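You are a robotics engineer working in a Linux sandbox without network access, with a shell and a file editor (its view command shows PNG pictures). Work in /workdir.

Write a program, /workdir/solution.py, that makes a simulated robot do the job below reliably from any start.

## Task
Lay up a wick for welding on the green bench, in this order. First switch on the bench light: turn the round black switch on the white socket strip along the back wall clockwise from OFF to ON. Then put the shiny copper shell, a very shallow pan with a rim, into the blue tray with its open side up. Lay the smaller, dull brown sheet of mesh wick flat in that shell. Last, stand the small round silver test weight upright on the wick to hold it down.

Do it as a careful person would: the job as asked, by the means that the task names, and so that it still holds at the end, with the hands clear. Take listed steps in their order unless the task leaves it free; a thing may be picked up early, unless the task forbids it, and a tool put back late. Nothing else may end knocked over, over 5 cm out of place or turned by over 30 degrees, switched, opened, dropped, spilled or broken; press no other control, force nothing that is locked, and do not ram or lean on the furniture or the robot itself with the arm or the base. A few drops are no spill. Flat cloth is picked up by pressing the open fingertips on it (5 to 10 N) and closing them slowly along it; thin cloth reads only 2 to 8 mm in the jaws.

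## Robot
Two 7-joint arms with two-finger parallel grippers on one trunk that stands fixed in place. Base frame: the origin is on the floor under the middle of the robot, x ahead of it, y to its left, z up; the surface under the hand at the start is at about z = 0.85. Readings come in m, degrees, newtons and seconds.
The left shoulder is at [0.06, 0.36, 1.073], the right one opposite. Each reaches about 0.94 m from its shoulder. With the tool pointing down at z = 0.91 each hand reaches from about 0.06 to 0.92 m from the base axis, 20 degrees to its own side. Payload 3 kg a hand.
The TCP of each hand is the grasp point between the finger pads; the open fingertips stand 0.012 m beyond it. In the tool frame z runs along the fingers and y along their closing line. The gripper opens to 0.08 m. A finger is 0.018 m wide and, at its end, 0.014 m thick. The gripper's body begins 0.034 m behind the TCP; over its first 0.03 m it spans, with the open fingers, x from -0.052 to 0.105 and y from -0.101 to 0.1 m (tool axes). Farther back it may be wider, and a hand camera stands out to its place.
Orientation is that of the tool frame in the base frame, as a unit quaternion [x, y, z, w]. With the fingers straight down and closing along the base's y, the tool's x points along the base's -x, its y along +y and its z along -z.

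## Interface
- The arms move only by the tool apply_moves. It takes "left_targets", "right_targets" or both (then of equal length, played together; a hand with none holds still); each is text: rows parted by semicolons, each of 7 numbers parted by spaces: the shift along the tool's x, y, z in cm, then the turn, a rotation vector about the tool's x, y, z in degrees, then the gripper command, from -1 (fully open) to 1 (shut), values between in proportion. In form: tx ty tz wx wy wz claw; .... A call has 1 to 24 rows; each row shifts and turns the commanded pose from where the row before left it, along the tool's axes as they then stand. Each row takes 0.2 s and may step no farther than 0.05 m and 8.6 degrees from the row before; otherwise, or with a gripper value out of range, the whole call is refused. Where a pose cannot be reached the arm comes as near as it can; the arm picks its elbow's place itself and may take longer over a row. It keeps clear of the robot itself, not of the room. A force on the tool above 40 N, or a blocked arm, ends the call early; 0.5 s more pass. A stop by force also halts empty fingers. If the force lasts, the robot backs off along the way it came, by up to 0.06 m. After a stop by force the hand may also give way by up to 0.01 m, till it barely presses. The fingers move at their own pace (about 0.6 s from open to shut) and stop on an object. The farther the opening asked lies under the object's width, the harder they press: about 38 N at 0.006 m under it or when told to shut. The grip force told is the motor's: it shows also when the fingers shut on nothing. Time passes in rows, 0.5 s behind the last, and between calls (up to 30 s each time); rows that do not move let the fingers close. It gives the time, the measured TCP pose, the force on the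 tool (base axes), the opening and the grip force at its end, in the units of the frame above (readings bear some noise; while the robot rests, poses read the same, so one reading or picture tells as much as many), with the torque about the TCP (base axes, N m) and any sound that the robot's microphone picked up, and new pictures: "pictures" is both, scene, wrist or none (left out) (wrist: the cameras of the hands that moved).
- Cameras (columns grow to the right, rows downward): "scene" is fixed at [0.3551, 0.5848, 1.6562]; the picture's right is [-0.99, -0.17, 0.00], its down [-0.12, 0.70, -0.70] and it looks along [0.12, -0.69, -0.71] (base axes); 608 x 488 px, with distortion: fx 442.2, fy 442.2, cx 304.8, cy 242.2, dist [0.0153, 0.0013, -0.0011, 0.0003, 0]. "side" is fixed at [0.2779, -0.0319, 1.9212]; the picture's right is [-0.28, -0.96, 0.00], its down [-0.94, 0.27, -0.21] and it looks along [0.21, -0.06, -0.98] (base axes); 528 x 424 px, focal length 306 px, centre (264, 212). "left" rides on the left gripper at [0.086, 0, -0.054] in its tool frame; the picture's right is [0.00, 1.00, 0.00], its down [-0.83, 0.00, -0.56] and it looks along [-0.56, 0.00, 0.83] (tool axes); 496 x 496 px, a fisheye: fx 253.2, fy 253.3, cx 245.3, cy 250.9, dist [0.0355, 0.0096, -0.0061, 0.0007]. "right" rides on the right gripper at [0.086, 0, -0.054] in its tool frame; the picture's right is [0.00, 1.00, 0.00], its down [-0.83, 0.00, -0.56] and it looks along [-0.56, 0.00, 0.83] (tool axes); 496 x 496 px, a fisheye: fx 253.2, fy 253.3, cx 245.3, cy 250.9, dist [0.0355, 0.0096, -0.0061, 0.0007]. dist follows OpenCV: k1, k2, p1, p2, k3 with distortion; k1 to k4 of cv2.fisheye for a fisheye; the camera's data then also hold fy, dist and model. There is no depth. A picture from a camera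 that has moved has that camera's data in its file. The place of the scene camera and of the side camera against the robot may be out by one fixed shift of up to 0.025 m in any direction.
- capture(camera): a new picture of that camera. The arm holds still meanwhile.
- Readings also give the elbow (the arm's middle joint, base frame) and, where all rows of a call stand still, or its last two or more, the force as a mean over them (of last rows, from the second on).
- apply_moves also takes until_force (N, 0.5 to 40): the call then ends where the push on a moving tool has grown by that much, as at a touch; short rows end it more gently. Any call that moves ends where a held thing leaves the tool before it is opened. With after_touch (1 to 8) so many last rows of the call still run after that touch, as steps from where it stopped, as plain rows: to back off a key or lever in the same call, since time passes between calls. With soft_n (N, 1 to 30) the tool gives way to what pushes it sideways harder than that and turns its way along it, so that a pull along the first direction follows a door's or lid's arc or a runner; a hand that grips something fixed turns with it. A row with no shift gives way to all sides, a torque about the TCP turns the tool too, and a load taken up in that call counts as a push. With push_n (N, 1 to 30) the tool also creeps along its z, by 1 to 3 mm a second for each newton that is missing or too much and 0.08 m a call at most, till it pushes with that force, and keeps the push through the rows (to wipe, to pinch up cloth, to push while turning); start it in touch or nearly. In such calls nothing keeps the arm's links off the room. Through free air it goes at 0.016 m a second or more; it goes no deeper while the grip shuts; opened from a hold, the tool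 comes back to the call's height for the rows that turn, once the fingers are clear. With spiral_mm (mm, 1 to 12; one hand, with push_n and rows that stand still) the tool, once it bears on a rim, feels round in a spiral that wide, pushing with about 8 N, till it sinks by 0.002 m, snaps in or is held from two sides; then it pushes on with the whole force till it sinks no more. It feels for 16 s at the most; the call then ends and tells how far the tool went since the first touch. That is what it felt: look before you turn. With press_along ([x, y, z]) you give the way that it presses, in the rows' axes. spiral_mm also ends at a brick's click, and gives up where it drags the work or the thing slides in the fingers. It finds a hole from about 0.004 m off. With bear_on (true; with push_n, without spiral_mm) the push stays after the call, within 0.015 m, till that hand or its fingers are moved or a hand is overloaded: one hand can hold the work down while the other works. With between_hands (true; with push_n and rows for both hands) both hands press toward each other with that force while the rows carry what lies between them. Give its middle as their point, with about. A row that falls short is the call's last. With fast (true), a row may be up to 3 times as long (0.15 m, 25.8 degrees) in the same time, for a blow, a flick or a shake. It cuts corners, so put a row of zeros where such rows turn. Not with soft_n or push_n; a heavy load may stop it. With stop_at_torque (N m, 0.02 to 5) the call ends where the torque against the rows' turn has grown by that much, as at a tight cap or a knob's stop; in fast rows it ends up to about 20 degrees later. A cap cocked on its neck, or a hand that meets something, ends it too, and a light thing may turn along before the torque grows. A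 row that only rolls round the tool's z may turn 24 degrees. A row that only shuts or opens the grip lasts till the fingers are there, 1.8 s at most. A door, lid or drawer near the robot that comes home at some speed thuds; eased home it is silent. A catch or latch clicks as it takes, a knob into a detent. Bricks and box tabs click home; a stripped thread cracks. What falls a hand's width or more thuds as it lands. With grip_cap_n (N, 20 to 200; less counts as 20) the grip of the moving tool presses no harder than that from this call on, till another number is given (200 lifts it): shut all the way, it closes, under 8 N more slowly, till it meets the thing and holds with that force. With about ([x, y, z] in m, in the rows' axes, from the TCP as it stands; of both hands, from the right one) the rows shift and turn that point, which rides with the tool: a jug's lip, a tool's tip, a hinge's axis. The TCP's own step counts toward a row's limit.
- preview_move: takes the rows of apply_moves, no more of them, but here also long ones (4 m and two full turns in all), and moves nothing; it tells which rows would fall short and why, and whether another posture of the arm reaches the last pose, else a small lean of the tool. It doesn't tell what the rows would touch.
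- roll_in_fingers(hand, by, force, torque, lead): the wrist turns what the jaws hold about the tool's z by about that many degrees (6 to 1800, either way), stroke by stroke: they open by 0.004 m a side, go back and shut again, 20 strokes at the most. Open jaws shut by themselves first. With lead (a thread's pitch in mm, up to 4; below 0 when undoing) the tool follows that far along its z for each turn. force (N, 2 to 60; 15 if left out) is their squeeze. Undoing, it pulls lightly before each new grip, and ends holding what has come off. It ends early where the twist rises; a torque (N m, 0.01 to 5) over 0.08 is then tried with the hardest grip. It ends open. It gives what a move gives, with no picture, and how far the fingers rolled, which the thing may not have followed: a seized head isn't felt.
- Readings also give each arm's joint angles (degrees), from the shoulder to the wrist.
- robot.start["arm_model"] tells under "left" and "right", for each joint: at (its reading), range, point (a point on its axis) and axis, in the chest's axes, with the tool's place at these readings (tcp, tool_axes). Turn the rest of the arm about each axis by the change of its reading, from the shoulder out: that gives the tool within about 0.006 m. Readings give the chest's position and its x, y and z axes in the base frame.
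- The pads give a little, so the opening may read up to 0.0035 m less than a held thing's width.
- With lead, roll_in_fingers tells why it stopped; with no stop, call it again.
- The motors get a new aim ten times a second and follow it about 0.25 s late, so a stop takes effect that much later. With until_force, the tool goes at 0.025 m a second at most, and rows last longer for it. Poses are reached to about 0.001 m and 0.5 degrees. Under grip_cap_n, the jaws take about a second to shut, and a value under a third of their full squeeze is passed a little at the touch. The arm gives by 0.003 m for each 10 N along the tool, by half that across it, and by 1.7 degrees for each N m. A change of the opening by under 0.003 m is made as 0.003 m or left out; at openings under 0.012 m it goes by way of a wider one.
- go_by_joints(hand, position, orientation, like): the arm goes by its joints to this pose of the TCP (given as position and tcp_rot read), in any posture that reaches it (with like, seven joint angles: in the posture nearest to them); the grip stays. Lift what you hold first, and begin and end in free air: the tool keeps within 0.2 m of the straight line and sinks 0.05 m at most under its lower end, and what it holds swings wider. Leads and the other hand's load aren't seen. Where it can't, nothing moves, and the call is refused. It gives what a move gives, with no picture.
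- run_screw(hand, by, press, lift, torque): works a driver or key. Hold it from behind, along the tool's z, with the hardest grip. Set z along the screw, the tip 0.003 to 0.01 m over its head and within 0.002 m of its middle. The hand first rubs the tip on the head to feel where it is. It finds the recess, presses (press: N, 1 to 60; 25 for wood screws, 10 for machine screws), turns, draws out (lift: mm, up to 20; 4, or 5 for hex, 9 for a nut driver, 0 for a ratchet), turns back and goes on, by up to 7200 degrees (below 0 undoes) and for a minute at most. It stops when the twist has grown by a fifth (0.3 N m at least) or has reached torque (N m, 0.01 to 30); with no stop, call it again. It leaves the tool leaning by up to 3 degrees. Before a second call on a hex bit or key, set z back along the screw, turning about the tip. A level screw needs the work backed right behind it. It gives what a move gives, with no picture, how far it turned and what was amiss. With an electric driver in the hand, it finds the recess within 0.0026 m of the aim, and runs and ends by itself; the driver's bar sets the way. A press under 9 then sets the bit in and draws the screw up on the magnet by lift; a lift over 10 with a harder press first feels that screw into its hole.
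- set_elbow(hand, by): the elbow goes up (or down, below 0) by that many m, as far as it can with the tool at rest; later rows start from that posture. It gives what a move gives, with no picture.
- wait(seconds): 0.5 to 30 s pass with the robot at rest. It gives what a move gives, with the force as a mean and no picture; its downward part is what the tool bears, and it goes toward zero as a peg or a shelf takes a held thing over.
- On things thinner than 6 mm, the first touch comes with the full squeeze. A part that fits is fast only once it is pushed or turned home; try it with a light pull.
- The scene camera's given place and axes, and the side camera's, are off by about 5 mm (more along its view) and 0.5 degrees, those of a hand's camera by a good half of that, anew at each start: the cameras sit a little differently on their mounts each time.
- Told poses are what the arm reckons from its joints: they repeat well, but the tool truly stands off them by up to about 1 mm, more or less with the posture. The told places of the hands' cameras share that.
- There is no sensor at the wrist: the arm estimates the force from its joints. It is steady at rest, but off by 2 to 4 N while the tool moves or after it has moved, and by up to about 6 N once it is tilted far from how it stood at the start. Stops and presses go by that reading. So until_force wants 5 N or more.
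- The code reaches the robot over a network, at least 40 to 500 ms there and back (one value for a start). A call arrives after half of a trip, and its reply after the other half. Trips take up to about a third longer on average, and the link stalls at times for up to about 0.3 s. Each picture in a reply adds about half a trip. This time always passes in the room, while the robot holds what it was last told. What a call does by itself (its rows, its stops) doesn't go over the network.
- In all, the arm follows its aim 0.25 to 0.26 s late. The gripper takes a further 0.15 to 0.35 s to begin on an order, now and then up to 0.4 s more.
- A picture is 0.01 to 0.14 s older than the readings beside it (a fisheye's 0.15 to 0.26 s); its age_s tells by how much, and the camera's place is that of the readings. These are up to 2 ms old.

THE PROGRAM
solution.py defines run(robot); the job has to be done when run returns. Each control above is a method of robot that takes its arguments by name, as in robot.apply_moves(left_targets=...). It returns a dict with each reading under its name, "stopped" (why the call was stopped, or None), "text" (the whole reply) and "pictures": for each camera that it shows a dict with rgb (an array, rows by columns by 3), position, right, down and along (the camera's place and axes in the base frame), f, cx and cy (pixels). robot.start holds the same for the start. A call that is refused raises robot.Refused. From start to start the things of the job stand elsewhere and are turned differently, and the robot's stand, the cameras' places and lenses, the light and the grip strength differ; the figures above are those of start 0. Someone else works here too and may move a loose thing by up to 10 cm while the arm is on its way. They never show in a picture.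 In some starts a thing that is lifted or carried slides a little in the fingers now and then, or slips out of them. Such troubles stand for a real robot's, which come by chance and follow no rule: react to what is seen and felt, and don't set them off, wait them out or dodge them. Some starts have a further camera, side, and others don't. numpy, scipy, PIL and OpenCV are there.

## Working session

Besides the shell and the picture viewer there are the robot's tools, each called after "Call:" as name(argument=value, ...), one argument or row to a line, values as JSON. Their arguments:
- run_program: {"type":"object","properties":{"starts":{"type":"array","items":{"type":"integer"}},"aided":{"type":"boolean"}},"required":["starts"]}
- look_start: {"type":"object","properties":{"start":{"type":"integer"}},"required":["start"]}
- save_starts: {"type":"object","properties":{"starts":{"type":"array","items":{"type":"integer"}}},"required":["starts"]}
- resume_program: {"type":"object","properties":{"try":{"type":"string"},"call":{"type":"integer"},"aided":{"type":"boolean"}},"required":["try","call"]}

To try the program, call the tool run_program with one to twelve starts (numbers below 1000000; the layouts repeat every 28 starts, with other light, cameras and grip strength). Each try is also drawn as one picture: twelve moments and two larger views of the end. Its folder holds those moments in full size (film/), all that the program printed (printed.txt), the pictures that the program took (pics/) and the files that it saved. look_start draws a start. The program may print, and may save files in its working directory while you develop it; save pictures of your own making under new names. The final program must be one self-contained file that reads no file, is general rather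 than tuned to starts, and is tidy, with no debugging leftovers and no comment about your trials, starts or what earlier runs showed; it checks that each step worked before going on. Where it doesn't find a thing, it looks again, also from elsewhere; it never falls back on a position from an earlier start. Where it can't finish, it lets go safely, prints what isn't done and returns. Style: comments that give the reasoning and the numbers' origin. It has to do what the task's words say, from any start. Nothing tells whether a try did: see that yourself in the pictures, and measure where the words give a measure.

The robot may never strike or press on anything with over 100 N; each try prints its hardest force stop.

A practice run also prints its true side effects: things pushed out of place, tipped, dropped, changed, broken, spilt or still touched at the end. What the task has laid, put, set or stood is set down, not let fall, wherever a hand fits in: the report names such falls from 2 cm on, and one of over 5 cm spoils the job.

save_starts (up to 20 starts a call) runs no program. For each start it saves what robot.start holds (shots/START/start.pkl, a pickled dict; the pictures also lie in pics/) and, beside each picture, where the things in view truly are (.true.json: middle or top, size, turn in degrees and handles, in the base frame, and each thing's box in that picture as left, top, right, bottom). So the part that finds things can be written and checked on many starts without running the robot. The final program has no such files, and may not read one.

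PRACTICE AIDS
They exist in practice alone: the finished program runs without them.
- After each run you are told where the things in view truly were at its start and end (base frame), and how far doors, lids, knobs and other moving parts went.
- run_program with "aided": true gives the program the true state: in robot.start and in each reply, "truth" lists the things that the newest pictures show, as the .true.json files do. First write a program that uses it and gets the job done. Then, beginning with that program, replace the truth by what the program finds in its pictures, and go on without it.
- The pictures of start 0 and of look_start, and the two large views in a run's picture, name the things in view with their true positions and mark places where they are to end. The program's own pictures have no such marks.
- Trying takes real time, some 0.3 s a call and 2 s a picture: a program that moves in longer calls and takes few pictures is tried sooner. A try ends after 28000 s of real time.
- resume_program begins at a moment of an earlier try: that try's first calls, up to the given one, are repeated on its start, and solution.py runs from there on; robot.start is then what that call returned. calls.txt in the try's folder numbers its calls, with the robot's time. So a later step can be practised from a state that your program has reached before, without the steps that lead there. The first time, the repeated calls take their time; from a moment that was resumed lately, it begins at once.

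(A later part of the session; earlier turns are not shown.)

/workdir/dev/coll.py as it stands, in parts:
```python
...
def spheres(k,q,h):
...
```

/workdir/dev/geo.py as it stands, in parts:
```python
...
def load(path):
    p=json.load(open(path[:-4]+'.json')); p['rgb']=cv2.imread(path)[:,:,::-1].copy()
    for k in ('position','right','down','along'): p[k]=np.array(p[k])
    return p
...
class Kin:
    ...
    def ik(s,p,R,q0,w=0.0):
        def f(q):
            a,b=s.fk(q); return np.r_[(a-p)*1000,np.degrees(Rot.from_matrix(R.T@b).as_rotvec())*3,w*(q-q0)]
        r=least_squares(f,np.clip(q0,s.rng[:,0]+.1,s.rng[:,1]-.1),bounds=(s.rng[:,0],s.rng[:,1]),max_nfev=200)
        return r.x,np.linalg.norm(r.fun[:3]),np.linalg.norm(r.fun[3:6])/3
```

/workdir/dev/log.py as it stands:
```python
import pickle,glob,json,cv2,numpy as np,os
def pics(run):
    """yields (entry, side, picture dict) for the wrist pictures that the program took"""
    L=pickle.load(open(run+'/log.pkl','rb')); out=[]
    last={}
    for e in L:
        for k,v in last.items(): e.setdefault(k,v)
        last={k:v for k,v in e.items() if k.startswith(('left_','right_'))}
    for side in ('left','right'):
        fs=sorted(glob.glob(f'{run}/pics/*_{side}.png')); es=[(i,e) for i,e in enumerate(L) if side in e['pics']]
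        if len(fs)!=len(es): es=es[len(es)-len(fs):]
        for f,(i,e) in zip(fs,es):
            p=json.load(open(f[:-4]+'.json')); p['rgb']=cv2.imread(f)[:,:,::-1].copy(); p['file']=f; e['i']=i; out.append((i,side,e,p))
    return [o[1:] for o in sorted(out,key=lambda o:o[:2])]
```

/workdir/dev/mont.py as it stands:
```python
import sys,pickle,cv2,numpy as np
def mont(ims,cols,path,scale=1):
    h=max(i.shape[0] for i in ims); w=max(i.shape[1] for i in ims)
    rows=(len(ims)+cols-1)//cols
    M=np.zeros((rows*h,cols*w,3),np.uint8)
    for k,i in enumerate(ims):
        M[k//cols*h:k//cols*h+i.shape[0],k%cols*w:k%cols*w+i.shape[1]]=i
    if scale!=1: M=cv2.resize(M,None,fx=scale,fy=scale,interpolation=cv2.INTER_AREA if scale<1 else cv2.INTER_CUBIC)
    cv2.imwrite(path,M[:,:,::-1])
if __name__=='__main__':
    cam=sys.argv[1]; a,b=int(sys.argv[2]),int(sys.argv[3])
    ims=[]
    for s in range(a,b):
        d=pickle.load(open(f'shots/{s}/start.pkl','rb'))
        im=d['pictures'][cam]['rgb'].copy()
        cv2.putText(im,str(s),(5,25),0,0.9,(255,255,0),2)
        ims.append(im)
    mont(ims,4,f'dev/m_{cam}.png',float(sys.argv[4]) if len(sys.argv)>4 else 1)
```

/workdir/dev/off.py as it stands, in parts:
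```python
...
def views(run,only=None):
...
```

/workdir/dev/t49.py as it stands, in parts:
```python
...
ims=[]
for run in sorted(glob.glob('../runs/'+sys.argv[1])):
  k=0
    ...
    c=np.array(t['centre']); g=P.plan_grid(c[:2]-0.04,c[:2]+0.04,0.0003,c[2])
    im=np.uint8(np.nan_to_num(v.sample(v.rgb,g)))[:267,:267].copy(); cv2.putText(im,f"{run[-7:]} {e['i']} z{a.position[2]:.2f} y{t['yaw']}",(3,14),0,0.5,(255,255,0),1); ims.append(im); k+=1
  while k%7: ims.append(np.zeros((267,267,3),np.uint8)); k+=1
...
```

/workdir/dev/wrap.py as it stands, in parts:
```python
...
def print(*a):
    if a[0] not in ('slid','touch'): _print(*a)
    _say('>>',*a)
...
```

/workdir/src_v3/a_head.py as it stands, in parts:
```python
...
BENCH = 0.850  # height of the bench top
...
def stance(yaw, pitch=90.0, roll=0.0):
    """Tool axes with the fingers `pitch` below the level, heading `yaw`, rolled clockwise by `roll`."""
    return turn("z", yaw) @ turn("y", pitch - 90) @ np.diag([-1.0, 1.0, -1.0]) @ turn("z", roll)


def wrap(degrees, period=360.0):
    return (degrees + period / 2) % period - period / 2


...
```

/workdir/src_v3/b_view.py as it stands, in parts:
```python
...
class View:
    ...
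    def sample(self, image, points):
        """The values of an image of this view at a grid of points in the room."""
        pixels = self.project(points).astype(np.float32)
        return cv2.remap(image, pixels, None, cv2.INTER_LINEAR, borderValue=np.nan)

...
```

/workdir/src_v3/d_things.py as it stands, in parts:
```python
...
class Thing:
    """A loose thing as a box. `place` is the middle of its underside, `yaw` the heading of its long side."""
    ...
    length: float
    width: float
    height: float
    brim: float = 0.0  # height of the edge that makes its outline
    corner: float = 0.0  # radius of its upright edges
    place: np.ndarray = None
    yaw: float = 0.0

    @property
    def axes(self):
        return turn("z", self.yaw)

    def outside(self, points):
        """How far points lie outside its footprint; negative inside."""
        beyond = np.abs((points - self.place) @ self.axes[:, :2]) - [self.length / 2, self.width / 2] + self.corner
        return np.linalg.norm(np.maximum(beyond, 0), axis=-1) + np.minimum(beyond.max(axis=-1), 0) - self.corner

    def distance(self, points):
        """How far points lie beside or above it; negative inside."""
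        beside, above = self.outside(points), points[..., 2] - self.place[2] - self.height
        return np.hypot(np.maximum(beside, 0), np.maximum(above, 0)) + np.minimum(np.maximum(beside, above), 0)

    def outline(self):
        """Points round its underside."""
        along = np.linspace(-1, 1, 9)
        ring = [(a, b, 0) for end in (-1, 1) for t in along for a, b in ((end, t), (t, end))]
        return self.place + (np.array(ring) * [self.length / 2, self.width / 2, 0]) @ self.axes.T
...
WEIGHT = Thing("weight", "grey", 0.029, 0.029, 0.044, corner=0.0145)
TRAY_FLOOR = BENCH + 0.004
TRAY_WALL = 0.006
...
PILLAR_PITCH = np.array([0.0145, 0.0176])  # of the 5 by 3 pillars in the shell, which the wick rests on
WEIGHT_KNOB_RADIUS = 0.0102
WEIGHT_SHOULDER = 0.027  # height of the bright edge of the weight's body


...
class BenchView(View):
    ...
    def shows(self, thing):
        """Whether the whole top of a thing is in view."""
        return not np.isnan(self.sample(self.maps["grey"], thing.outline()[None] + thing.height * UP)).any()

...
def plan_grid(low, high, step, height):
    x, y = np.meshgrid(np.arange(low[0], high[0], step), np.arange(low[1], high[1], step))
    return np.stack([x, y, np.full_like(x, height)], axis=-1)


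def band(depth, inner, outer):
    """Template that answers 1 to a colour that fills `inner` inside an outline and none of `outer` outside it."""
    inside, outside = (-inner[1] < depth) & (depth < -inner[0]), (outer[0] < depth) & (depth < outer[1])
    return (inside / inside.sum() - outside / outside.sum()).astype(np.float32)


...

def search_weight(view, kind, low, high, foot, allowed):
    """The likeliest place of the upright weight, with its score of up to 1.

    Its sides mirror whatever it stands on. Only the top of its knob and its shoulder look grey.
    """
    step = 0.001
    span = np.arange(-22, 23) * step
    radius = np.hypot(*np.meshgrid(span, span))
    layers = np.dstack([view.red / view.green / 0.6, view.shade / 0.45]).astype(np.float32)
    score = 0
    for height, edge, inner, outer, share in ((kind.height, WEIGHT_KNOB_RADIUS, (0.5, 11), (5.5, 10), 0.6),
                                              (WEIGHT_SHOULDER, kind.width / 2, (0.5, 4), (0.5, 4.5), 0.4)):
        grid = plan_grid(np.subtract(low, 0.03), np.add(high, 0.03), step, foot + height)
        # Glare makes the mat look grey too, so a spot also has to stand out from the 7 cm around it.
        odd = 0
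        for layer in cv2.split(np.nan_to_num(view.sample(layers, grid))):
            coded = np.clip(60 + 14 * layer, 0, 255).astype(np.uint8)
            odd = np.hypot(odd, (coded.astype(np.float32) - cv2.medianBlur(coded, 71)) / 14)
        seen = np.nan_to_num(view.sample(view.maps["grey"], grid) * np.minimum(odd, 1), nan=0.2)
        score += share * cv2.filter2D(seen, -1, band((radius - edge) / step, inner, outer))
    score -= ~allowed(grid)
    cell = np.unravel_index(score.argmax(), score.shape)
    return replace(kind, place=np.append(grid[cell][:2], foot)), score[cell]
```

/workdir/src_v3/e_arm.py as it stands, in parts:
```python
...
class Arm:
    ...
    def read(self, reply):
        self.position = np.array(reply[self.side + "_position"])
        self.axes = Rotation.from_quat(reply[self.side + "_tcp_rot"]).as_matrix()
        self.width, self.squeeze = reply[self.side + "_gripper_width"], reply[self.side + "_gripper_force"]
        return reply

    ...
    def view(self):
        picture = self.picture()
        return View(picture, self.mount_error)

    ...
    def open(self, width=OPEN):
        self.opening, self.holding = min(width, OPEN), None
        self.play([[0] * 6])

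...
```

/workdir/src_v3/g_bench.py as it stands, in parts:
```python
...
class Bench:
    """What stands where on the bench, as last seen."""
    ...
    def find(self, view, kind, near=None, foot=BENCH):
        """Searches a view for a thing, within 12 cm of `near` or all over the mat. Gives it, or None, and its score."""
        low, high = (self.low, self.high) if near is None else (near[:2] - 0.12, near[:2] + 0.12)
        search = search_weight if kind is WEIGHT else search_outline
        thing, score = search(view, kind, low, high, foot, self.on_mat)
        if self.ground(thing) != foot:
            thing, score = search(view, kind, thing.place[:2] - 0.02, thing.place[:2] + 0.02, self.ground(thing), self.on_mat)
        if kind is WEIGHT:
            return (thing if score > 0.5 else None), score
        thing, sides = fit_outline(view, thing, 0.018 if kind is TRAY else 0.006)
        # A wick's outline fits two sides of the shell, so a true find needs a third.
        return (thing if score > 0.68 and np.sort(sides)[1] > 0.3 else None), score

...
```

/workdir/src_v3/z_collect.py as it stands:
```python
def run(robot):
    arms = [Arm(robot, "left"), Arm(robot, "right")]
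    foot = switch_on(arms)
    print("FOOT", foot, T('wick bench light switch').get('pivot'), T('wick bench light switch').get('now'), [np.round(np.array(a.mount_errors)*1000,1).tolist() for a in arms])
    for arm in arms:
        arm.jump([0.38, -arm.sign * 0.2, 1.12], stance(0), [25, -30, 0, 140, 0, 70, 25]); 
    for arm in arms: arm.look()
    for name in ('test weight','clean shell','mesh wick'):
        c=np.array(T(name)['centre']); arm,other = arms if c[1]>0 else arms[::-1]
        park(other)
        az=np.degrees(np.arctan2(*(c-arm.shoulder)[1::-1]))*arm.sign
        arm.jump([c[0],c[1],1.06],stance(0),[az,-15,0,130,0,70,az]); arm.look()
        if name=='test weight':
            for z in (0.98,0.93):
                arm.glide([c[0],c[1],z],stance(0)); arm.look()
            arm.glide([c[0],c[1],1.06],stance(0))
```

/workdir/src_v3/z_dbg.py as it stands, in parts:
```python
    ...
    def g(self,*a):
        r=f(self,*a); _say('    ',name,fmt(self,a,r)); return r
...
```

```bash
cd /workdir/dev && grep -l arm_model *.py; grep -n "def " lib0.py geo.py coll.py | head -40; sed -n 1,45p t5.py | cut -c1-200; python -c "
import pickle,glob
s=pickle.load(open(sorted(glob.glob('../shots/*/start.pkl'))[0],'rb'))
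for side in ('left','right'):
  m=s['arm_model'][side]; print(m.keys() if hasattr(m,'keys') else type(m))
  print(str(m)[:1100])
"
```

```text
geo.py
t10.py
wrap.py
lib0.py:4:def down(yaw):
lib0.py:6:def rot(axis,deg):
lib0.py:8:def claw(w): return float(np.clip(1-2*w/0.08,-1,1))
lib0.py:10:    def __init__(s,robot,h):
lib0.py:12:    def up(s,r): s.last=r; return r
lib0.py:14:    def p(s): return np.array(s.last[s.h+'_position'])
lib0.py:16:    def R(s): return Rot.from_quat(s.last[s.h+'_tcp_rot']).as_matrix()
lib0.py:18:    def F(s): return np.array(s.last[s.h+'_ft_force'])
lib0.py:20:    def w(s): return s.last[s.h+'_gripper_width']
lib0.py:21:    def rows(s,p,R,step=0.045,ang=8.0,g=None,n=None,p0=None,R0=None):
lib0.py:31:    def send(s,rows,**kw):
lib0.py:40:    def go(s,p,R=None,step=0.045,ang=8.0,g=None,n=None,**kw):
lib0.py:45:    def grip(s,g,n=1,**kw):
lib0.py:47:    def say(s,tag,x=''):
lib0.py:49:    def preview(s,p,R):
lib0.py:53:def T(r,name):
lib0.py:56:def ptruth(r,names=('mesh wick','clean shell','test weight')):
geo.py:5:def load(path):
geo.py:9:def project(p,P):
geo.py:21:def ray(p,uv):
geo.py:26:def tri(ps,uvs):
geo.py:31:def wallview(p,x,y0,z0,half=0.04,res=0.0002):
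geo.py:35:def topview(p,z,x0,y0,half=0.08,res=0.0004):
geo.py:40:    def __init__(s,start,h):
geo.py:43:    def fk(s,q,all=False):
geo.py:50:    def ik(s,p,R,q0,w=0.0):
geo.py:51:        def f(q):
coll.py:13:def spheres(k,q,h):
coll.py:15:    def tf(q):
coll.py:24:def boxes(sw): # sw: pivot
coll.py:29:def clear(c,r,B):
import sys; sys.path.insert(0,'dev')
from coll import *
def rot(axis,deg):
    axis=np.array(axis,float); return Rot.from_rotvec(axis/np.linalg.norm(axis)*np.radians(deg)).as_matrix()
def fwd(pitch,roll,yaw=0):
    return rot([0,0,1],yaw)@rot([0,1,0],pitch-90)@np.diag([-1.,1,-1])@rot([0,0,1],roll)
d=pickle.load(open('shots/7/start.pkl','rb'))
k=Kin(d,'right'); sw=(0.99,-0.07); B=boxes(sw)
if __name__=='__main__':
  for q in ([13.1, 57.5, 8.0, 50.9, -81.9, 19.0, 34.5],[12.9, 58.1, 8.3, 50.0, -81.3, 19.1, 33.6],[16.6, 57.8, 0.3, 50.2, -73.4, 16.5, 116.8]):
    c,r=spheres(k,q,'right'); cl=clear(c,r,B); i,j=np.unravel_index(cl.argmin(),cl.shape); print(k.fk(q)[0],cl.min().round(4),i,j,c[j])
  rng=np.random.default_rng(0)
  for pitch,yaw in [(22,0),(24,8),(24,14)]:
    R=fwd(pitch,0,yaw); z=R[:,2]
    for back in (0.03,0.012,0.0):
        tcp=np.array([0.962+0.005,-0.07,1.05])-(0.012+back)*z
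        print(pitch,yaw,back); S=[]
        for i in range(22):
            q,e,er=k.ik(tcp,R,np.array([25,65,rng.uniform(-90,60),40,rng.uniform(-100,60),15,0.]))
            if e<0.3 and q[3]>26:
                c,r=spheres(k,q,'right'); S.append((q[2],q.round(0),clear(c[:22],r[:22],B).min().round(3),k.fk(q,True)[2][4].round(3)))
        for s in sorted(S,key=lambda s:s[3][2])[::max(1,len(S)//6)]: print('   ',*s[1:])
dict_keys(['at', 'range', 'point', 'axis', 'slides', 'tcp', 'tool_axes'])
{'at': [13.53, -16.23, 9.77, 118.13, 2.78, 77.96, 22.34], 'range': [[-164.0, 164.0], [-99.0, 99.0], [-164.0, 164.0], [6.0, 174.0], [-164.0, 164.0], [-33.0, 179.0], [-209.0, 119.0]], 'point': [[0.06, 0.36, 0.0], [0.06, 0.36, 0.0], [-0.0259, 0.3807, 0.3034], [0.0467, 0.3488, 0.3261], [0.4085, 0.1959, 0.3262], [0.4085, 0.1959, 0.3262], [0.4898, 0.1625, 0.2191]], 'axis': [[0.0, 0.0, -1.0], [0.2339, 0.9723, 0.0], [0.2718, -0.0654, -0.9601], [0.3889, 0.9201, 0.0474], [-0.9045, 0.3714, 0.2097], [0.3799, 0.925, 0.0], [0.001, -0.0004, 1.0]], 'slides': [False, False, False, False, False, False, False], 'tcp': [0.4897, 0.1625, 0.1191], 'tool_axes': [[-1.0, -0.0002, 0.001], [-0.0002, 1.0, 0.0004], [-0.001, 0.0004, -1.0]]}
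dict_keys(['at', 'range', 'point', 'axis', 'slides', 'tcp', 'tool_axes'])
{'at': [5.64, -28.48, 6.72, 120.43, 3.07, 87.95, 11.38], 'range': [[-164.0, 164.0], [-99.0, 99.0], [-164.0, 164.0], [6.0, 174.0], [-164.0, 164.0], [-33.0, 179.0], [-209.0, 119.0]], 'point': [[0.06, -0.36, 0.0], [0.06, -0.36, 0.0], [-0.0899, -0.3748, 0.2778], [-0.0192, -0.3581, 0.3168], [0.359, -0.2769, 0.385], [0.359, -0.2769, 0.385], [0.4452, -0.2597, 0.2779]], 'axis': [[0.0, 0.0, 1.0], [-0.0982, 0.9952, 0.0], [-0.4745, -0.0468, 0.879], [-0.1999, 0.9782, -0.0558], [0.9795, 0.1981, -0.0368], [-0.1983, 0.9801, -0.0023], [-0.0006, -0.0024, -1.0]], 'slides': [False, False, False, False, False, False, False], 'tcp': [0.4451, -0.26, 0.1779], 'tool_axes': [[-1.0, -0.001, 0.0006], [-0.001, 1.0, -0.0024], [-0.0006, -0.0024, -1.0]]}
```

```bash
cd /workdir/dev && sed -n 38,62p geo.py; cat coll.py | sed -n 1,34p
```

```text
    m=project(p,P).astype(np.float32); return cv2.remap(p['rgb'],m[...,0],m[...,1],cv2.INTER_CUBIC)
class Kin:
    def __init__(s,start,h):
        m=start['arm_model'][h]; s.at=np.array(m['at']); s.rng=np.array(m['range']); c=np.array(start['chest position'])
        s.pt=np.array(m['point'])+c; s.ax=np.array(m['axis']); s.ax/=np.linalg.norm(s.ax,axis=1)[:,None]; s.tcp=np.array(m['tcp'])+c; s.R=np.array(m['tool_axes']).T
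    def fk(s,q,all=False):
        R=np.eye(3);t=np.zeros(3);pts=[]
        for i in range(7):
            pts.append(R@s.pt[i]+t)
            Ri=Rot.from_rotvec(s.ax[i]*np.radians(q[i]-s.at[i])).as_matrix()
            t=R@(s.pt[i]-Ri@s.pt[i])+t; R=R@Ri
        return (R@s.tcp+t,R@s.R,np.array(pts)) if all else (R@s.tcp+t,R@s.R)
    def ik(s,p,R,q0,w=0.0):
        def f(q):
            a,b=s.fk(q); return np.r_[(a-p)*1000,np.degrees(Rot.from_matrix(R.T@b).as_rotvec())*3,w*(q-q0)]
        r=least_squares(f,np.clip(q0,s.rng[:,0]+.1,s.rng[:,1]-.1),bounds=(s.rng[:,0],s.rng[:,1]),max_nfev=200)
        return r.x,np.linalg.norm(r.fun[:3]),np.linalg.norm(r.fun[3:6])/3
from geo import *
# spheres at q=0, right arm, relative to shoulder: link, x,y,z,r
W=0.700
SPH=[(2,0,0,0.12,.06),(2,0,0,0.17,.06),(3,0,0,0.216,.06),(3,0,0,0.256,.055),(3,.0825,.06,.316,.055),(3,.0825,.02,.316,.055),
(4,.0825,-.02,.316,.055),(4,.0825,-.06,.316,.055),(4,0,0,.38,.055),(4,0,0,.42,.06),
(5,0,0,W-.22,.06),(5,0,.05,W-.18,.05),(5,0,.08,W-.14,.033),(5,0,.085,W-.11,.033),(5,0,.09,W-.08,.033),(5,0,.095,W-.05,.033),(5,0,.055,W,.058),(5,0,.075,W,.056),
(6,0,0,W,.058),(6,-.088,0,W-.03,.055),(6,-.088,0,W+.01,.055),
(7,-.088,0,W+.07,.05)]
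for y in (-.075,-.04,0,.04,.075):
    for z in (.117,.147): SPH.append((7,-.088,y,W+z,.03))
SPH.append((7,-.088+.086,0,W+.207-.054,.025)); SPH.append((7,-.088+.05,0,W+.12,.02))
SPH=np.array(SPH)
def spheres(k,q,h):
    sg=1 if h=='right' else -1
    def tf(q):
        R=np.eye(3);t=np.zeros(3);out=[]
        for i in range(7):
            Ri=Rot.from_rotvec(k.ax[i]*np.radians(q[i]-k.at[i])).as_matrix()
            t=R@(k.pt[i]-Ri@k.pt[i])+t; R=R@Ri; out.append((R,t))
        return out
    if not hasattr(k,'s0'):
        z=tf(np.zeros(7)); k.s0=np.array([z[int(s[0])-1][0].T@(s[1:4]*[1,sg,1]+k.pt[0]-z[int(s[0])-1][1]) for s in SPH])
    a=tf(q); return np.array([a[int(s[0])-1][0]@c+a[int(s[0])-1][1] for s,c in zip(SPH,k.s0)]),SPH[:,4]
def boxes(sw): # sw: pivot
    o=np.array([sw[0]-0.94,sw[1]+0.02,0])
    B=[((0.559,-0.333,0.85),(0.805,-0.108,1.0)),((0.53,-0.24,0.89),(0.56,-0.20,0.93)),((0.55,-0.54,0.85),(0.8,-0.36,0.90)),((0.60,-0.52,0.85),(0.8,-0.40,1.13)),((0.65,-0.53,1.0),(0.71,-0.48,1.30)),
       ((0.22,-1.5,0.8),(1.0,0.3,0.895)),((0.94,-1.5,1.0),(1.1,0.25,1.085)),((0.97,-1.5,0.8),(1.1,0.4,2)),((0.64,-1.5,1.47),(1.1,0.3,1.6))]
    return [(np.array(a)+o,np.array(b)+o) for a,b in B]
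def clear(c,r,B):
    return np.array([np.linalg.norm(np.maximum(0,np.maximum(a-c,c-b)),axis=1)-r for a,b in B])
```

```bash
cd /workdir/dev && cat > t50.py <<'E'
from coll import *
import pickle, prog as P
d=pickle.load(open('../shots/7/start.pkl','rb')); k=Kin(d,'right')
print('r\\tw',*[f'{t:>13d}' for t in range(-90,200,30)])
for r in (0.3,0.36,0.42,0.48,0.54,0.6,0.66):
    row=[]
    for tw in range(-90,200,30):
        b=35; p=np.array([0.06+r*np.cos(np.radians(b)),-0.36+r*np.sin(np.radians(b)),0.875]); yaw=b+tw
        q=np.array([b,10,0,130,0,50,-tw],float); marg=999; low=9; step=0; err=0; jm=0
        q,e,er=k.ik(p,P.stance(yaw),q,0.02)
        for pitch in [80,68,80,*range(90,141,10)]:
            q0=q; q,e,er=k.ik(p,P.stance(yaw,pitch),q,0.02)
            m=np.minimum(q-k.rng[:,0],k.rng[:,1]-q)
            if m.min()<marg: marg=m.min(); jm=m.argmin()+1
            step=max(step,np.abs(q-q0).max()); err=max(err,e,er)
            c,rr=spheres(k,q,'right'); low=min(low,(c[:22,2]-rr[:22]).min()-0.85)
        row.append(f'{marg:3.0f}j{jm} s{step:2.0f} {low*1000:3.0f}'+('!' if err>0.5 else ' '))
    print(r,*row)
E
python t50.py
```

```text
r\tw           -90           -60           -30             0            30            60            90           120           150           180
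0.3   0j7 s21  63    0j4 s47  63    0j4 s65  63!   0j4 s68  63    0j4 s62  63!   0j4 s44  63    0j4 s18  63    0j4 s51  63    0j4 s63  38!   0j6 s45  92!
0.36   0j7 s52  63    8j7 s32  63    6j4 s61  63    0j4 s34  63    6j4 s61  63    8j4 s32  63   11j4 s21  63    8j4 s27  63    6j4 s49  63    0j4 s90  93!
0.42   0j7 s79  63    9j7 s30  63   16j4 s52  63    9j4 s20  63   16j4 s52  63   19j4 s30  63   21j4 s21  63   19j4 s26  63   16j4 s43  63    0j6 s18  87!
0.48   0j7 s28  63   15j7 s28  63   26j4 s42  63   20j4 s19  63   26j4 s42  63   30j4 s28  63   33j4 s18  63   30j4 s23  63   26j4 s42  63    0j6 s17  75!
0.54   1j7 s15  63   22j7 s23  63   34j4 s26  63   31j4 s19  63   34j4 s26  63   40j4 s23  63   45j4 s15  63   40j4 s19  63    7j6 s35  29    0j6 s17  65!
0.6   6j7 s13  63   30j7 s18  63   44j2 s17  63   38j2 s19  63   44j2 s17  63   52j4 s18  63   58j4 s13  63   51j4 s16  63   13j6 s23  24    0j6 s18  49!
0.66  10j7 s11  63   36j7 s14  63   21j4 s21  68!  21j4 s34  75!  21j4 s21  68!  43j2 s14  63   56j2 s11  63   59j2 s13  63   18j6 s19  23    0j6 s19  33 
```

```bash
cd /workdir && for r in runs/01[2-9]_* runs/02[013]_*; do n=$(grep -c "slipped" $r/printed.txt); if [ $n -gt 0 ]; then echo "$r: $(grep slipped $r/printed.txt | awk '{print $3}' | tr '\n' ' ') $(grep -c END $r/printed.txt)"; fi; done; grep -n -B6 -A3 "weight slipped" runs/015_start11/trace.txt | cut -c1-190
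```

```text
runs/012_start11: shell: shell:  0
runs/012_start3: shell: shell:  0
runs/012_start4: shell:  0
runs/015_start1: wick:  0
runs/015_start11: wick: weight:  0
runs/015_start13: shell: wick: wick: wick: wick:  0
runs/015_start3: wick:  0
runs/015_start4: wick:  0
runs/017_start14: slipped slipped slipped  0
runs/017_start17: slipped  0
runs/017_start22: slipped  0
runs/020_start22: shell:  1
runs/020_start3: wick:  1
runs/020_start4: shell:  1
runs/023_start1023: shell: shell:  0
147-      find weight 0.71 [ 0.3553 -0.0257  0.85  ] 0.0 err [-1.7  0.3] z0.0 y-57.0 tilt0
148-  [96] 186 apply l [ 0.3557 -0.0266  0.8702] F[-1  0  0] w0.0296 q[ 51  10   1 140  -1  29   9]
149-  [97] 187 apply l [ 0.3539 -0.0226  0.9102] F[-1 -1  0] w0.0170 q[ 51   4   2 140   0  35   7] stopped in row 5 (left hand): the held thing left the tool; the commanded pose is now the 
150-  [98] 188 apply l [ 0.354  -0.0229  0.9101] F[ 0 -1  0] w0.0390 q[ 51   4   2 140   0  35   7]
151-  [99] 190 apply l [ 0.3537 -0.0226  0.9296] F[-2  0  2] w0.0390 q[ 51   2   2 140   0  38   7]
152-  [100] 191 apply l [ 0.3538 -0.0227  0.9358] F[-2  2  1] w0.0800 q[ 50   1   2 140   0  39   7]
153:>> With the weight: the weight slipped out of the fingers
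154-  [101] 193 apply l [ 0.3965 -0.0652  0.9351] F[-1  1  1] w0.0800 q[ 50  10   2 128   0  42   7]
155-  [102] 194 apply l [ 0.3962 -0.065   0.9351] F[-1  1  1] w0.0800 q[ 50  10   2 128   0  42   7]
156-        fit tray air0 [0.   0.55 0.15 0.  ] pitch 0.0 err [-41.2  11.7] z0.0 y89.6 tilt0
```

```bash
cd /workdir && python - <<'E'
import re
s=open('src/d_things.py').read()
s=s.replace('''    def outside(self, points):
        """How far points lie outside its footprint''','''    @property
    def toppled(self):
        return self.name == "weight" and self.length > self.height

    @property
    def span(self):
        """Its size along y; for a held thing, that is from jaw to jaw."""
        return abs(self.axes[1, :2]) @ [self.length, self.width]

    def outside(self, points):
        """How far points lie outside its footprint''')
s=s.replace('''TRAY_FLOOR = BENCH''','''TOPPLED = Thing("weight", "grey", 0.044, 0.029, 0.029)  # the weight on its side, heading from foot to knob
TRAY_FLOOR = BENCH''',1)
s=s.replace('''WEIGHT_KNOB_RADIUS = 0.0102
''','''WEIGHT_KNOB_RADIUS = 0.0102
WEIGHT_PARTS = [(0, 0.030, 0.0145), (0.028, 0.040, 0.004), (0.038, 0.044, WEIGHT_KNOB_RADIUS)]  # from, to, radius
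''')
i=s.index('def search_weight')
s=s[:i]+'''def steel(view, grid):
    """Where a level grid of 1 mm shows steel. Glare makes the mat grey too, so it has to stand out from the 7 cm around it."""
    odd = 0
    for layer in (view.red / view.green / 0.6, view.shade / 0.45):
        coded = np.clip(60 + 14 * np.nan_to_num(view.sample(layer.astype(np.float32), grid)), 0, 255).astype(np.uint8)
        odd = np.hypot(odd, (coded.astype(np.float32) - cv2.medianBlur(coded, 71)) / 14)
    return np.nan_to_num(view.sample(view.maps["grey"], grid) * np.minimum(odd, 1), nan=0.2)


def search_upright(view, kind, low, high, foot, allowed):
    """The likeliest place of the upright weight, with its score of up to 1.

    Its sides mirror whatever it stands on. Only the top of its knob and its shoulder look grey.
    """
    radius, score = np.hypot(*np.mgrid[-22:23, -22:23]), 0  # in mm
    for height, edge, inner, outer, share in ((kind.height, WEIGHT_KNOB_RADIUS, (0.5, 11), (5.5, 10), 0.6),
                                              (WEIGHT_SHOULDER, kind.width / 2, (0.5, 4), (0.5, 4.5), 0.4)):
        grid = plan_grid(np.subtract(low, 0.03), np.add(high, 0.03), 0.001, foot + height)
        score += share * cv2.filter2D(steel(view, grid), -1, band(radius - 1000 * edge, inner, outer))
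    score -= ~allowed(grid)
    cell = np.unravel_index(score.argmax(), score.shape)
    return replace(kind, place=np.append(grid[cell][:2], foot)), score[cell]


def search_toppled(view, kind, low, high, foot, allowed):
    """The likeliest pose of the weight on its side, with its score of up to 1. Its neck tells which end is which."""
    grid = plan_grid(np.subtract(low, 0.04), np.add(high, 0.04), 0.001, foot + kind.height / 2)
    seen, barred = steel(view, grid), ~allowed(grid)
    y, x = np.mgrid[-34:35, -34:35] / 1000
    best, best_score = None, -np.inf
    for yaw in range(0, 360, 6):
        cos, sin = np.cos(np.radians(yaw)), np.sin(np.radians(yaw))
        along, across = x * cos + y * sin + kind.length / 2, abs(y * cos - x * sin)
        depth = np.min([np.max([start - along, along - end, across - radius], axis=0) for start, end, radius in WEIGHT_PARTS], axis=0)
        score = cv2.filter2D(seen, -1, band(1000 * depth, (0.5, 8), (0.5, 6))) - barred
        cell = np.unravel_index(score.argmax(), score.shape)
        if score[cell] > best_score:
            best, best_score = replace(kind, place=np.append(grid[cell][:2], foot), yaw=float(yaw)), score[cell]
    return best, best_score


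'''
open('src/d_things.py','w').write(s)
s=open('src/g_bench.py').read()
s=s.replace('search_weight if','search_upright if')
open('src/g_bench.py','w').write(s)
E
sh dev/build.sh src/z_dbg.py; cd dev; cat > t51.py <<'E'
from off import *
import glob,time
for run in sorted(glob.glob('../runs/'+sys.argv[1])):
  for e,a,v in views(run):
    t=e['known'].get('test weight')
    if not t or t['tilt']<45: continue
    c=np.array(t['centre']); foot=c[2]-0.0145
    if not v.shows(P.replace(P.WEIGHT,place=np.array([*c[:2],foot]))): continue
    ok=lambda g:g[...,0]>0.222
    t0=time.time(); l,sl=P.search_toppled(v,P.TOPPLED,c[:2]-0.1,c[:2]+0.1,foot,ok); t0=time.time()-t0
    u,su=P.search_upright(v,P.WEIGHT,c[:2]-0.1,c[:2]+0.1,foot,ok)
    d=c-v.origin
    print(run[-7:],e['i'],f"d{np.linalg.norm(d):.2f} obl{np.degrees(np.arctan2(np.hypot(*d[:2]),-d[2])):.0f} z{c[2]} lying {sl:.2f}",((l.place-c)[:2]*1000).round(),f"yaw {P.wrap(l.yaw-t['yaw']):.0f} | up {su:.2f}",((u.place-c)[:2]*1000).round(),f'{t0:.1f}s')
E
python t51.py '022*'
```

```text
start16 15 d0.18 obl39 z0.865 lying 0.80 [0. 5.] yaw -91 | up 0.51 [-13. -13.] 0.2s
start16 17 d0.12 obl12 z0.865 lying 0.90 [-1.  2.] yaw -91 | up 0.78 [-8.  3.] 0.2s
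start16 19 d0.16 obl9 z0.865 lying 0.90 [-1.  1.] yaw -91 | up 0.79 [-7.  3.] 0.2s
start16 21 d0.20 obl7 z0.865 lying 0.89 [-1.  1.] yaw -91 | up 0.79 [-6.  4.] 0.2s
start16 23 d0.17 obl29 z0.865 lying 0.79 [-3.  4.] yaw -91 | up 0.58 [-3. -5.] 0.2s
start16 28 d0.31 obl13 z0.865 lying 0.82 [ 0. -2.] yaw -91 | up 0.68 [-10.   6.] 0.2s
start18 33 d0.18 obl30 z0.865 lying 0.85 [-1.  4.] yaw 87 | up 0.57 [-10.  -6.] 0.2s
start18 35 d0.13 obl13 z0.865 lying 0.88 [-1.  2.] yaw 87 | up 0.81 [-8.  3.] 0.2s
start18 37 d0.17 obl10 z0.865 lying 0.89 [-2.  2.] yaw 87 | up 0.81 [-7.  4.] 0.2s
start18 39 d0.22 obl8 z0.865 lying 0.88 [-2.  2.] yaw 87 | up 0.81 [-6.  5.] 0.2s
start18 41 d0.19 obl29 z0.865 lying 0.73 [-4.  4.] yaw 87 | up 0.57 [-2. -2.] 0.2s
start18 44 d0.45 obl45 z0.865 lying 0.61 [-1.  2.] yaw 87 | up 0.40 [-12. -14.] 0.2s
start18 46 d0.32 obl16 z0.865 lying 0.74 [ 1. -2.] yaw 87 | up 0.62 [-6.  8.] 0.2s
start20 51 d0.23 obl51 z0.87 lying 0.72 [ -1. -10.] yaw 95 | up 0.55 [-13.  19.] 0.2s
start20 53 d0.13 obl25 z0.87 lying 0.82 [-2. -1.] yaw 89 | up 0.66 [-7.  3.] 0.2s
start20 55 d0.17 obl19 z0.87 lying 0.88 [-1.  0.] yaw 89 | up 0.74 [-8. -3.] 0.2s
start20 57 d0.21 obl7 z0.87 lying 0.86 [-2.  1.] yaw 89 | up 0.86 [-6. -5.] 0.2s
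start20 59 d0.18 obl29 z0.87 lying 0.90 [1. 1.] yaw 95 | up 0.62 [-16.  -2.] 0.2s
start20 62 d0.46 obl48 z0.87 lying 0.76 [ 1. -6.] yaw 95 | up 0.47 [-22.  10.] 0.2s
start20 64 d0.39 obl39 z0.87 lying 0.81 [-1.  6.] yaw 95 | up 0.54 [-22. -13.] 0.2s
_start6 15 d0.19 obl40 z0.865 lying 0.83 [0. 5.] yaw -91 | up 0.51 [-12. -13.] 0.2s
_start6 17 d0.12 obl12 z0.865 lying 0.88 [-1.  2.] yaw -91 | up 0.78 [-8.  3.] 0.2s
_start6 19 d0.16 obl9 z0.865 lying 0.89 [-1.  2.] yaw -91 | up 0.82 [-7.  4.] 0.2s
_start6 21 d0.21 obl7 z0.865 lying 0.89 [-2.  2.] yaw -91 | up 0.82 [-6.  4.] 0.2s
_start6 23 d0.18 obl29 z0.865 lying 0.81 [-3.  4.] yaw -91 | up 0.58 [-3. -4.] 0.2s
_start6 26 d0.49 obl51 z0.865 lying 0.59 [-1.  6.] yaw -85 | up 0.39 [-16. -16.] 0.2s
_start6 28 d0.33 obl20 z0.865 lying 0.84 [ 0. -1.] yaw -91 | up 0.66 [-13.   7.] 0.2s
_start9 92 d0.12 obl14 z0.865 lying 0.77 [2. 0.] yaw 93 | up 0.72 [3. 0.] 0.2s
_start9 94 d0.16 obl10 z0.865 lying 0.78 [ 1. -1.] yaw 93 | up 0.73 [5. 2.] 0.2s
_start9 96 d0.20 obl8 z0.865 lying 0.78 [ 0. -1.] yaw 93 | up 0.71 [5. 3.] 0.2s
_start9 98 d0.18 obl30 z0.865 lying 0.80 [ 2. -1.] yaw 93 | up 0.56 [-1. 12.] 0.2s
_start9 101 d0.32 obl19 z0.865 lying 0.76 [ 1. -1.] yaw 87 | up 0.59 [6. 6.] 0.2s
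_start9 103 d0.44 obl47 z0.865 lying 0.69 [1. 4.] yaw 93 | up 0.44 [  4. -20.] 0.2s
```

```bash
cd /workdir/dev; cat > t52.py <<'E'
from off import *
import glob,time,pickle
from multiprocessing import Pool
def job(run):
  out=[]
  for e,a,v in views(run):
    t=e['known'].get('test weight')
    if not t or t['tilt']>45 or a.width<0.04: continue
    c=np.array(t['centre']); foot=c[2]-0.022
    if not v.shows(P.replace(P.WEIGHT,place=np.array([*c[:2],foot]))): continue
    d=c-v.origin
    if np.hypot(*(c-a.position)[:2])>0.1 and a.position[2]<1.05: continue
    sw=np.array(e['known']['wick bench light switch']['centre'])+[0.011,0,0]; ok=P.Bench(sw).on_mat
    l,sl=P.search_toppled(v,P.TOPPLED,c[:2]-0.1,c[:2]+0.1,foot,ok)
    u,su=P.search_upright(v,P.WEIGHT,c[:2]-0.1,c[:2]+0.1,foot,ok)
    out.append((run[-11:],e['i'],np.linalg.norm(d),np.degrees(np.arctan2(np.hypot(*d[:2]),-d[2])),c[2],a.position[2],sl,np.linalg.norm((l.place-c)[:2])*1000,su,np.linalg.norm((u.place-c)[:2])*1000))
  return out
if __name__=='__main__':
  R=sum(Pool(2).map(job,sorted(glob.glob('../runs/020*')+glob.glob('../runs/021*')+glob.glob('../runs/018*'))),[])
  pickle.dump(R,open('up.pkl','wb')); print(len(R))
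  for r in sorted(R,key=lambda r:r[8]-r[6])[:40]: print(r[0],r[1],'d%.2f obl%.0f z%.3f h%.2f lying %.2f e%.0f up %.2f e%.0f'%r[2:])
  print(np.percentile([r[8]-r[6] for r in R],[5,25,50,75,95]))
E
python t52.py
```

```text
111
/020_start1 100 d0.11 obl13 z0.881 h0.93 lying 0.56 e6 up 0.52 e1
018_start18 4 d0.45 obl48 z0.872 h1.12 lying 0.57 e19 up 0.53 e3
021_start20 27 d0.50 obl52 z0.872 h1.12 lying 0.53 e20 up 0.49 e27
/021_start7 29 d0.44 obl46 z0.872 h1.12 lying 0.74 e21 up 0.71 e1
/021_start6 320 d0.12 obl45 z0.872 h0.91 lying 0.49 e20 up 0.45 e1
/020_start0 29 d0.38 obl37 z0.872 h1.12 lying 0.69 e15 up 0.67 e6
/018_start4 2 d0.36 obl32 z0.872 h1.12 lying 0.59 e10 up 0.57 e5
/021_start0 29 d0.38 obl37 z0.872 h1.12 lying 0.69 e15 up 0.66 e6
/021_start6 233 d0.12 obl45 z0.872 h0.91 lying 0.49 e19 up 0.47 e1
/020_start4 152 d0.12 obl15 z0.881 h0.93 lying 0.55 e6 up 0.53 e1
/021_start7 190 d0.44 obl46 z0.872 h1.12 lying 0.72 e21 up 0.70 e1
/021_start6 260 d0.12 obl45 z0.872 h0.91 lying 0.49 e20 up 0.47 e1
018_start15 2 d0.35 obl31 z0.872 h1.12 lying 0.65 e5 up 0.64 e3
/021_start6 277 d0.12 obl44 z0.872 h0.91 lying 0.49 e20 up 0.48 e1
018_start13 2 d0.41 obl42 z0.872 h1.12 lying 0.66 e14 up 0.65 e2
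021_start20 289 d0.11 obl14 z0.881 h0.94 lying 0.60 e6 up 0.59 e1
/020_start0 27 d0.34 obl30 z0.872 h1.12 lying 0.68 e12 up 0.68 e2
/021_start6 303 d0.12 obl45 z0.872 h0.91 lying 0.48 e20 up 0.47 e1
/021_start6 269 d0.12 obl45 z0.872 h0.91 lying 0.49 e20 up 0.48 e1
/021_start6 338 d0.12 obl45 z0.872 h0.91 lying 0.48 e20 up 0.48 e1
/021_start6 294 d0.12 obl45 z0.872 h0.91 lying 0.48 e20 up 0.48 e1
/021_start6 225 d0.12 obl45 z0.872 h0.91 lying 0.47 e20 up 0.47 e1
/021_start6 242 d0.12 obl45 z0.872 h0.91 lying 0.48 e20 up 0.48 e1
/021_start6 355 d0.12 obl45 z0.872 h0.91 lying 0.48 e20 up 0.48 e1
/021_start6 329 d0.12 obl45 z0.872 h0.91 lying 0.48 e20 up 0.48 e1
/021_start0 27 d0.34 obl30 z0.872 h1.12 lying 0.68 e13 up 0.69 e2
/021_start6 312 d0.12 obl45 z0.872 h0.91 lying 0.48 e20 up 0.49 e1
/021_start6 251 d0.12 obl45 z0.872 h0.91 lying 0.48 e19 up 0.50 e1
/021_start6 286 d0.12 obl45 z0.872 h0.91 lying 0.49 e20 up 0.50 e1
/021_start6 364 d0.12 obl45 z0.872 h0.91 lying 0.48 e20 up 0.49 e1
/021_start6 347 d0.12 obl45 z0.872 h0.91 lying 0.48 e20 up 0.50 e1
018_start15 4 d0.37 obl37 z0.872 h1.12 lying 0.67 e16 up 0.69 e2
/021_start6 373 d0.12 obl44 z0.872 h0.91 lying 0.49 e20 up 0.51 e1
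/021_start7 192 d0.40 obl42 z0.872 h1.12 lying 0.65 e17 up 0.69 e3
/021_start7 244 d0.17 obl29 z0.872 h0.97 lying 0.71 e14 up 0.75 e1
/020_start0 94 d0.17 obl31 z0.872 h0.97 lying 0.70 e13 up 0.74 e2
/020_start4 27 d0.36 obl32 z0.872 h1.12 lying 0.64 e11 up 0.68 e5
/021_start0 100 d0.17 obl31 z0.872 h0.97 lying 0.69 e12 up 0.74 e2
/020_start1 87 d0.17 obl29 z0.872 h0.97 lying 0.68 e15 up 0.73 e1
/020_start3 157 d0.17 obl28 z0.872 h0.97 lying 0.68 e14 up 0.73 e1
[-0.0272  0.0142  0.0715  0.1928  0.2809]
```

```bash
cd /workdir/dev; cat > t53.py <<'E'
from off import *
ims=[];ims2=[]
for s in sys.argv[1].split():
    run,idx=s.split(':')
    for e,a,v in views('../runs/'+run,[int(i) for i in idx.split(',')]):
        t=e['known']['test weight']; c=np.array(t['centre'])
        g=P.plan_grid(c[:2]-0.04,c[:2]+0.04,0.0004,c[2])
        im=np.uint8(np.nan_to_num(v.sample(v.rgb,g)))[:200,:200].copy(); cv2.putText(im,f"{run[-7:]} {e['i']} z{a.position[2]:.2f}",(3,14),0,0.5,(255,255,0),1)
        g=P.plan_grid(c[:2]-0.08,c[:2]+0.08,0.001,c[2]); st=cv2.resize(P.steel(v,g)[40:120,40:120],(200,200))
        ims.append(np.vstack([im,np.uint8(np.dstack([st]*3)*255)]))
mont(ims,8,'m.png',1)
E
python t53.py "020_start1:100,87 020_start4:152 021_start20:289,27 021_start7:29,244 021_start6:320 020_start0:29,94 018_start4:2 022_start9:92,98 022_start20:53,59 022_start16:17"
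```

```text
(no output)
```

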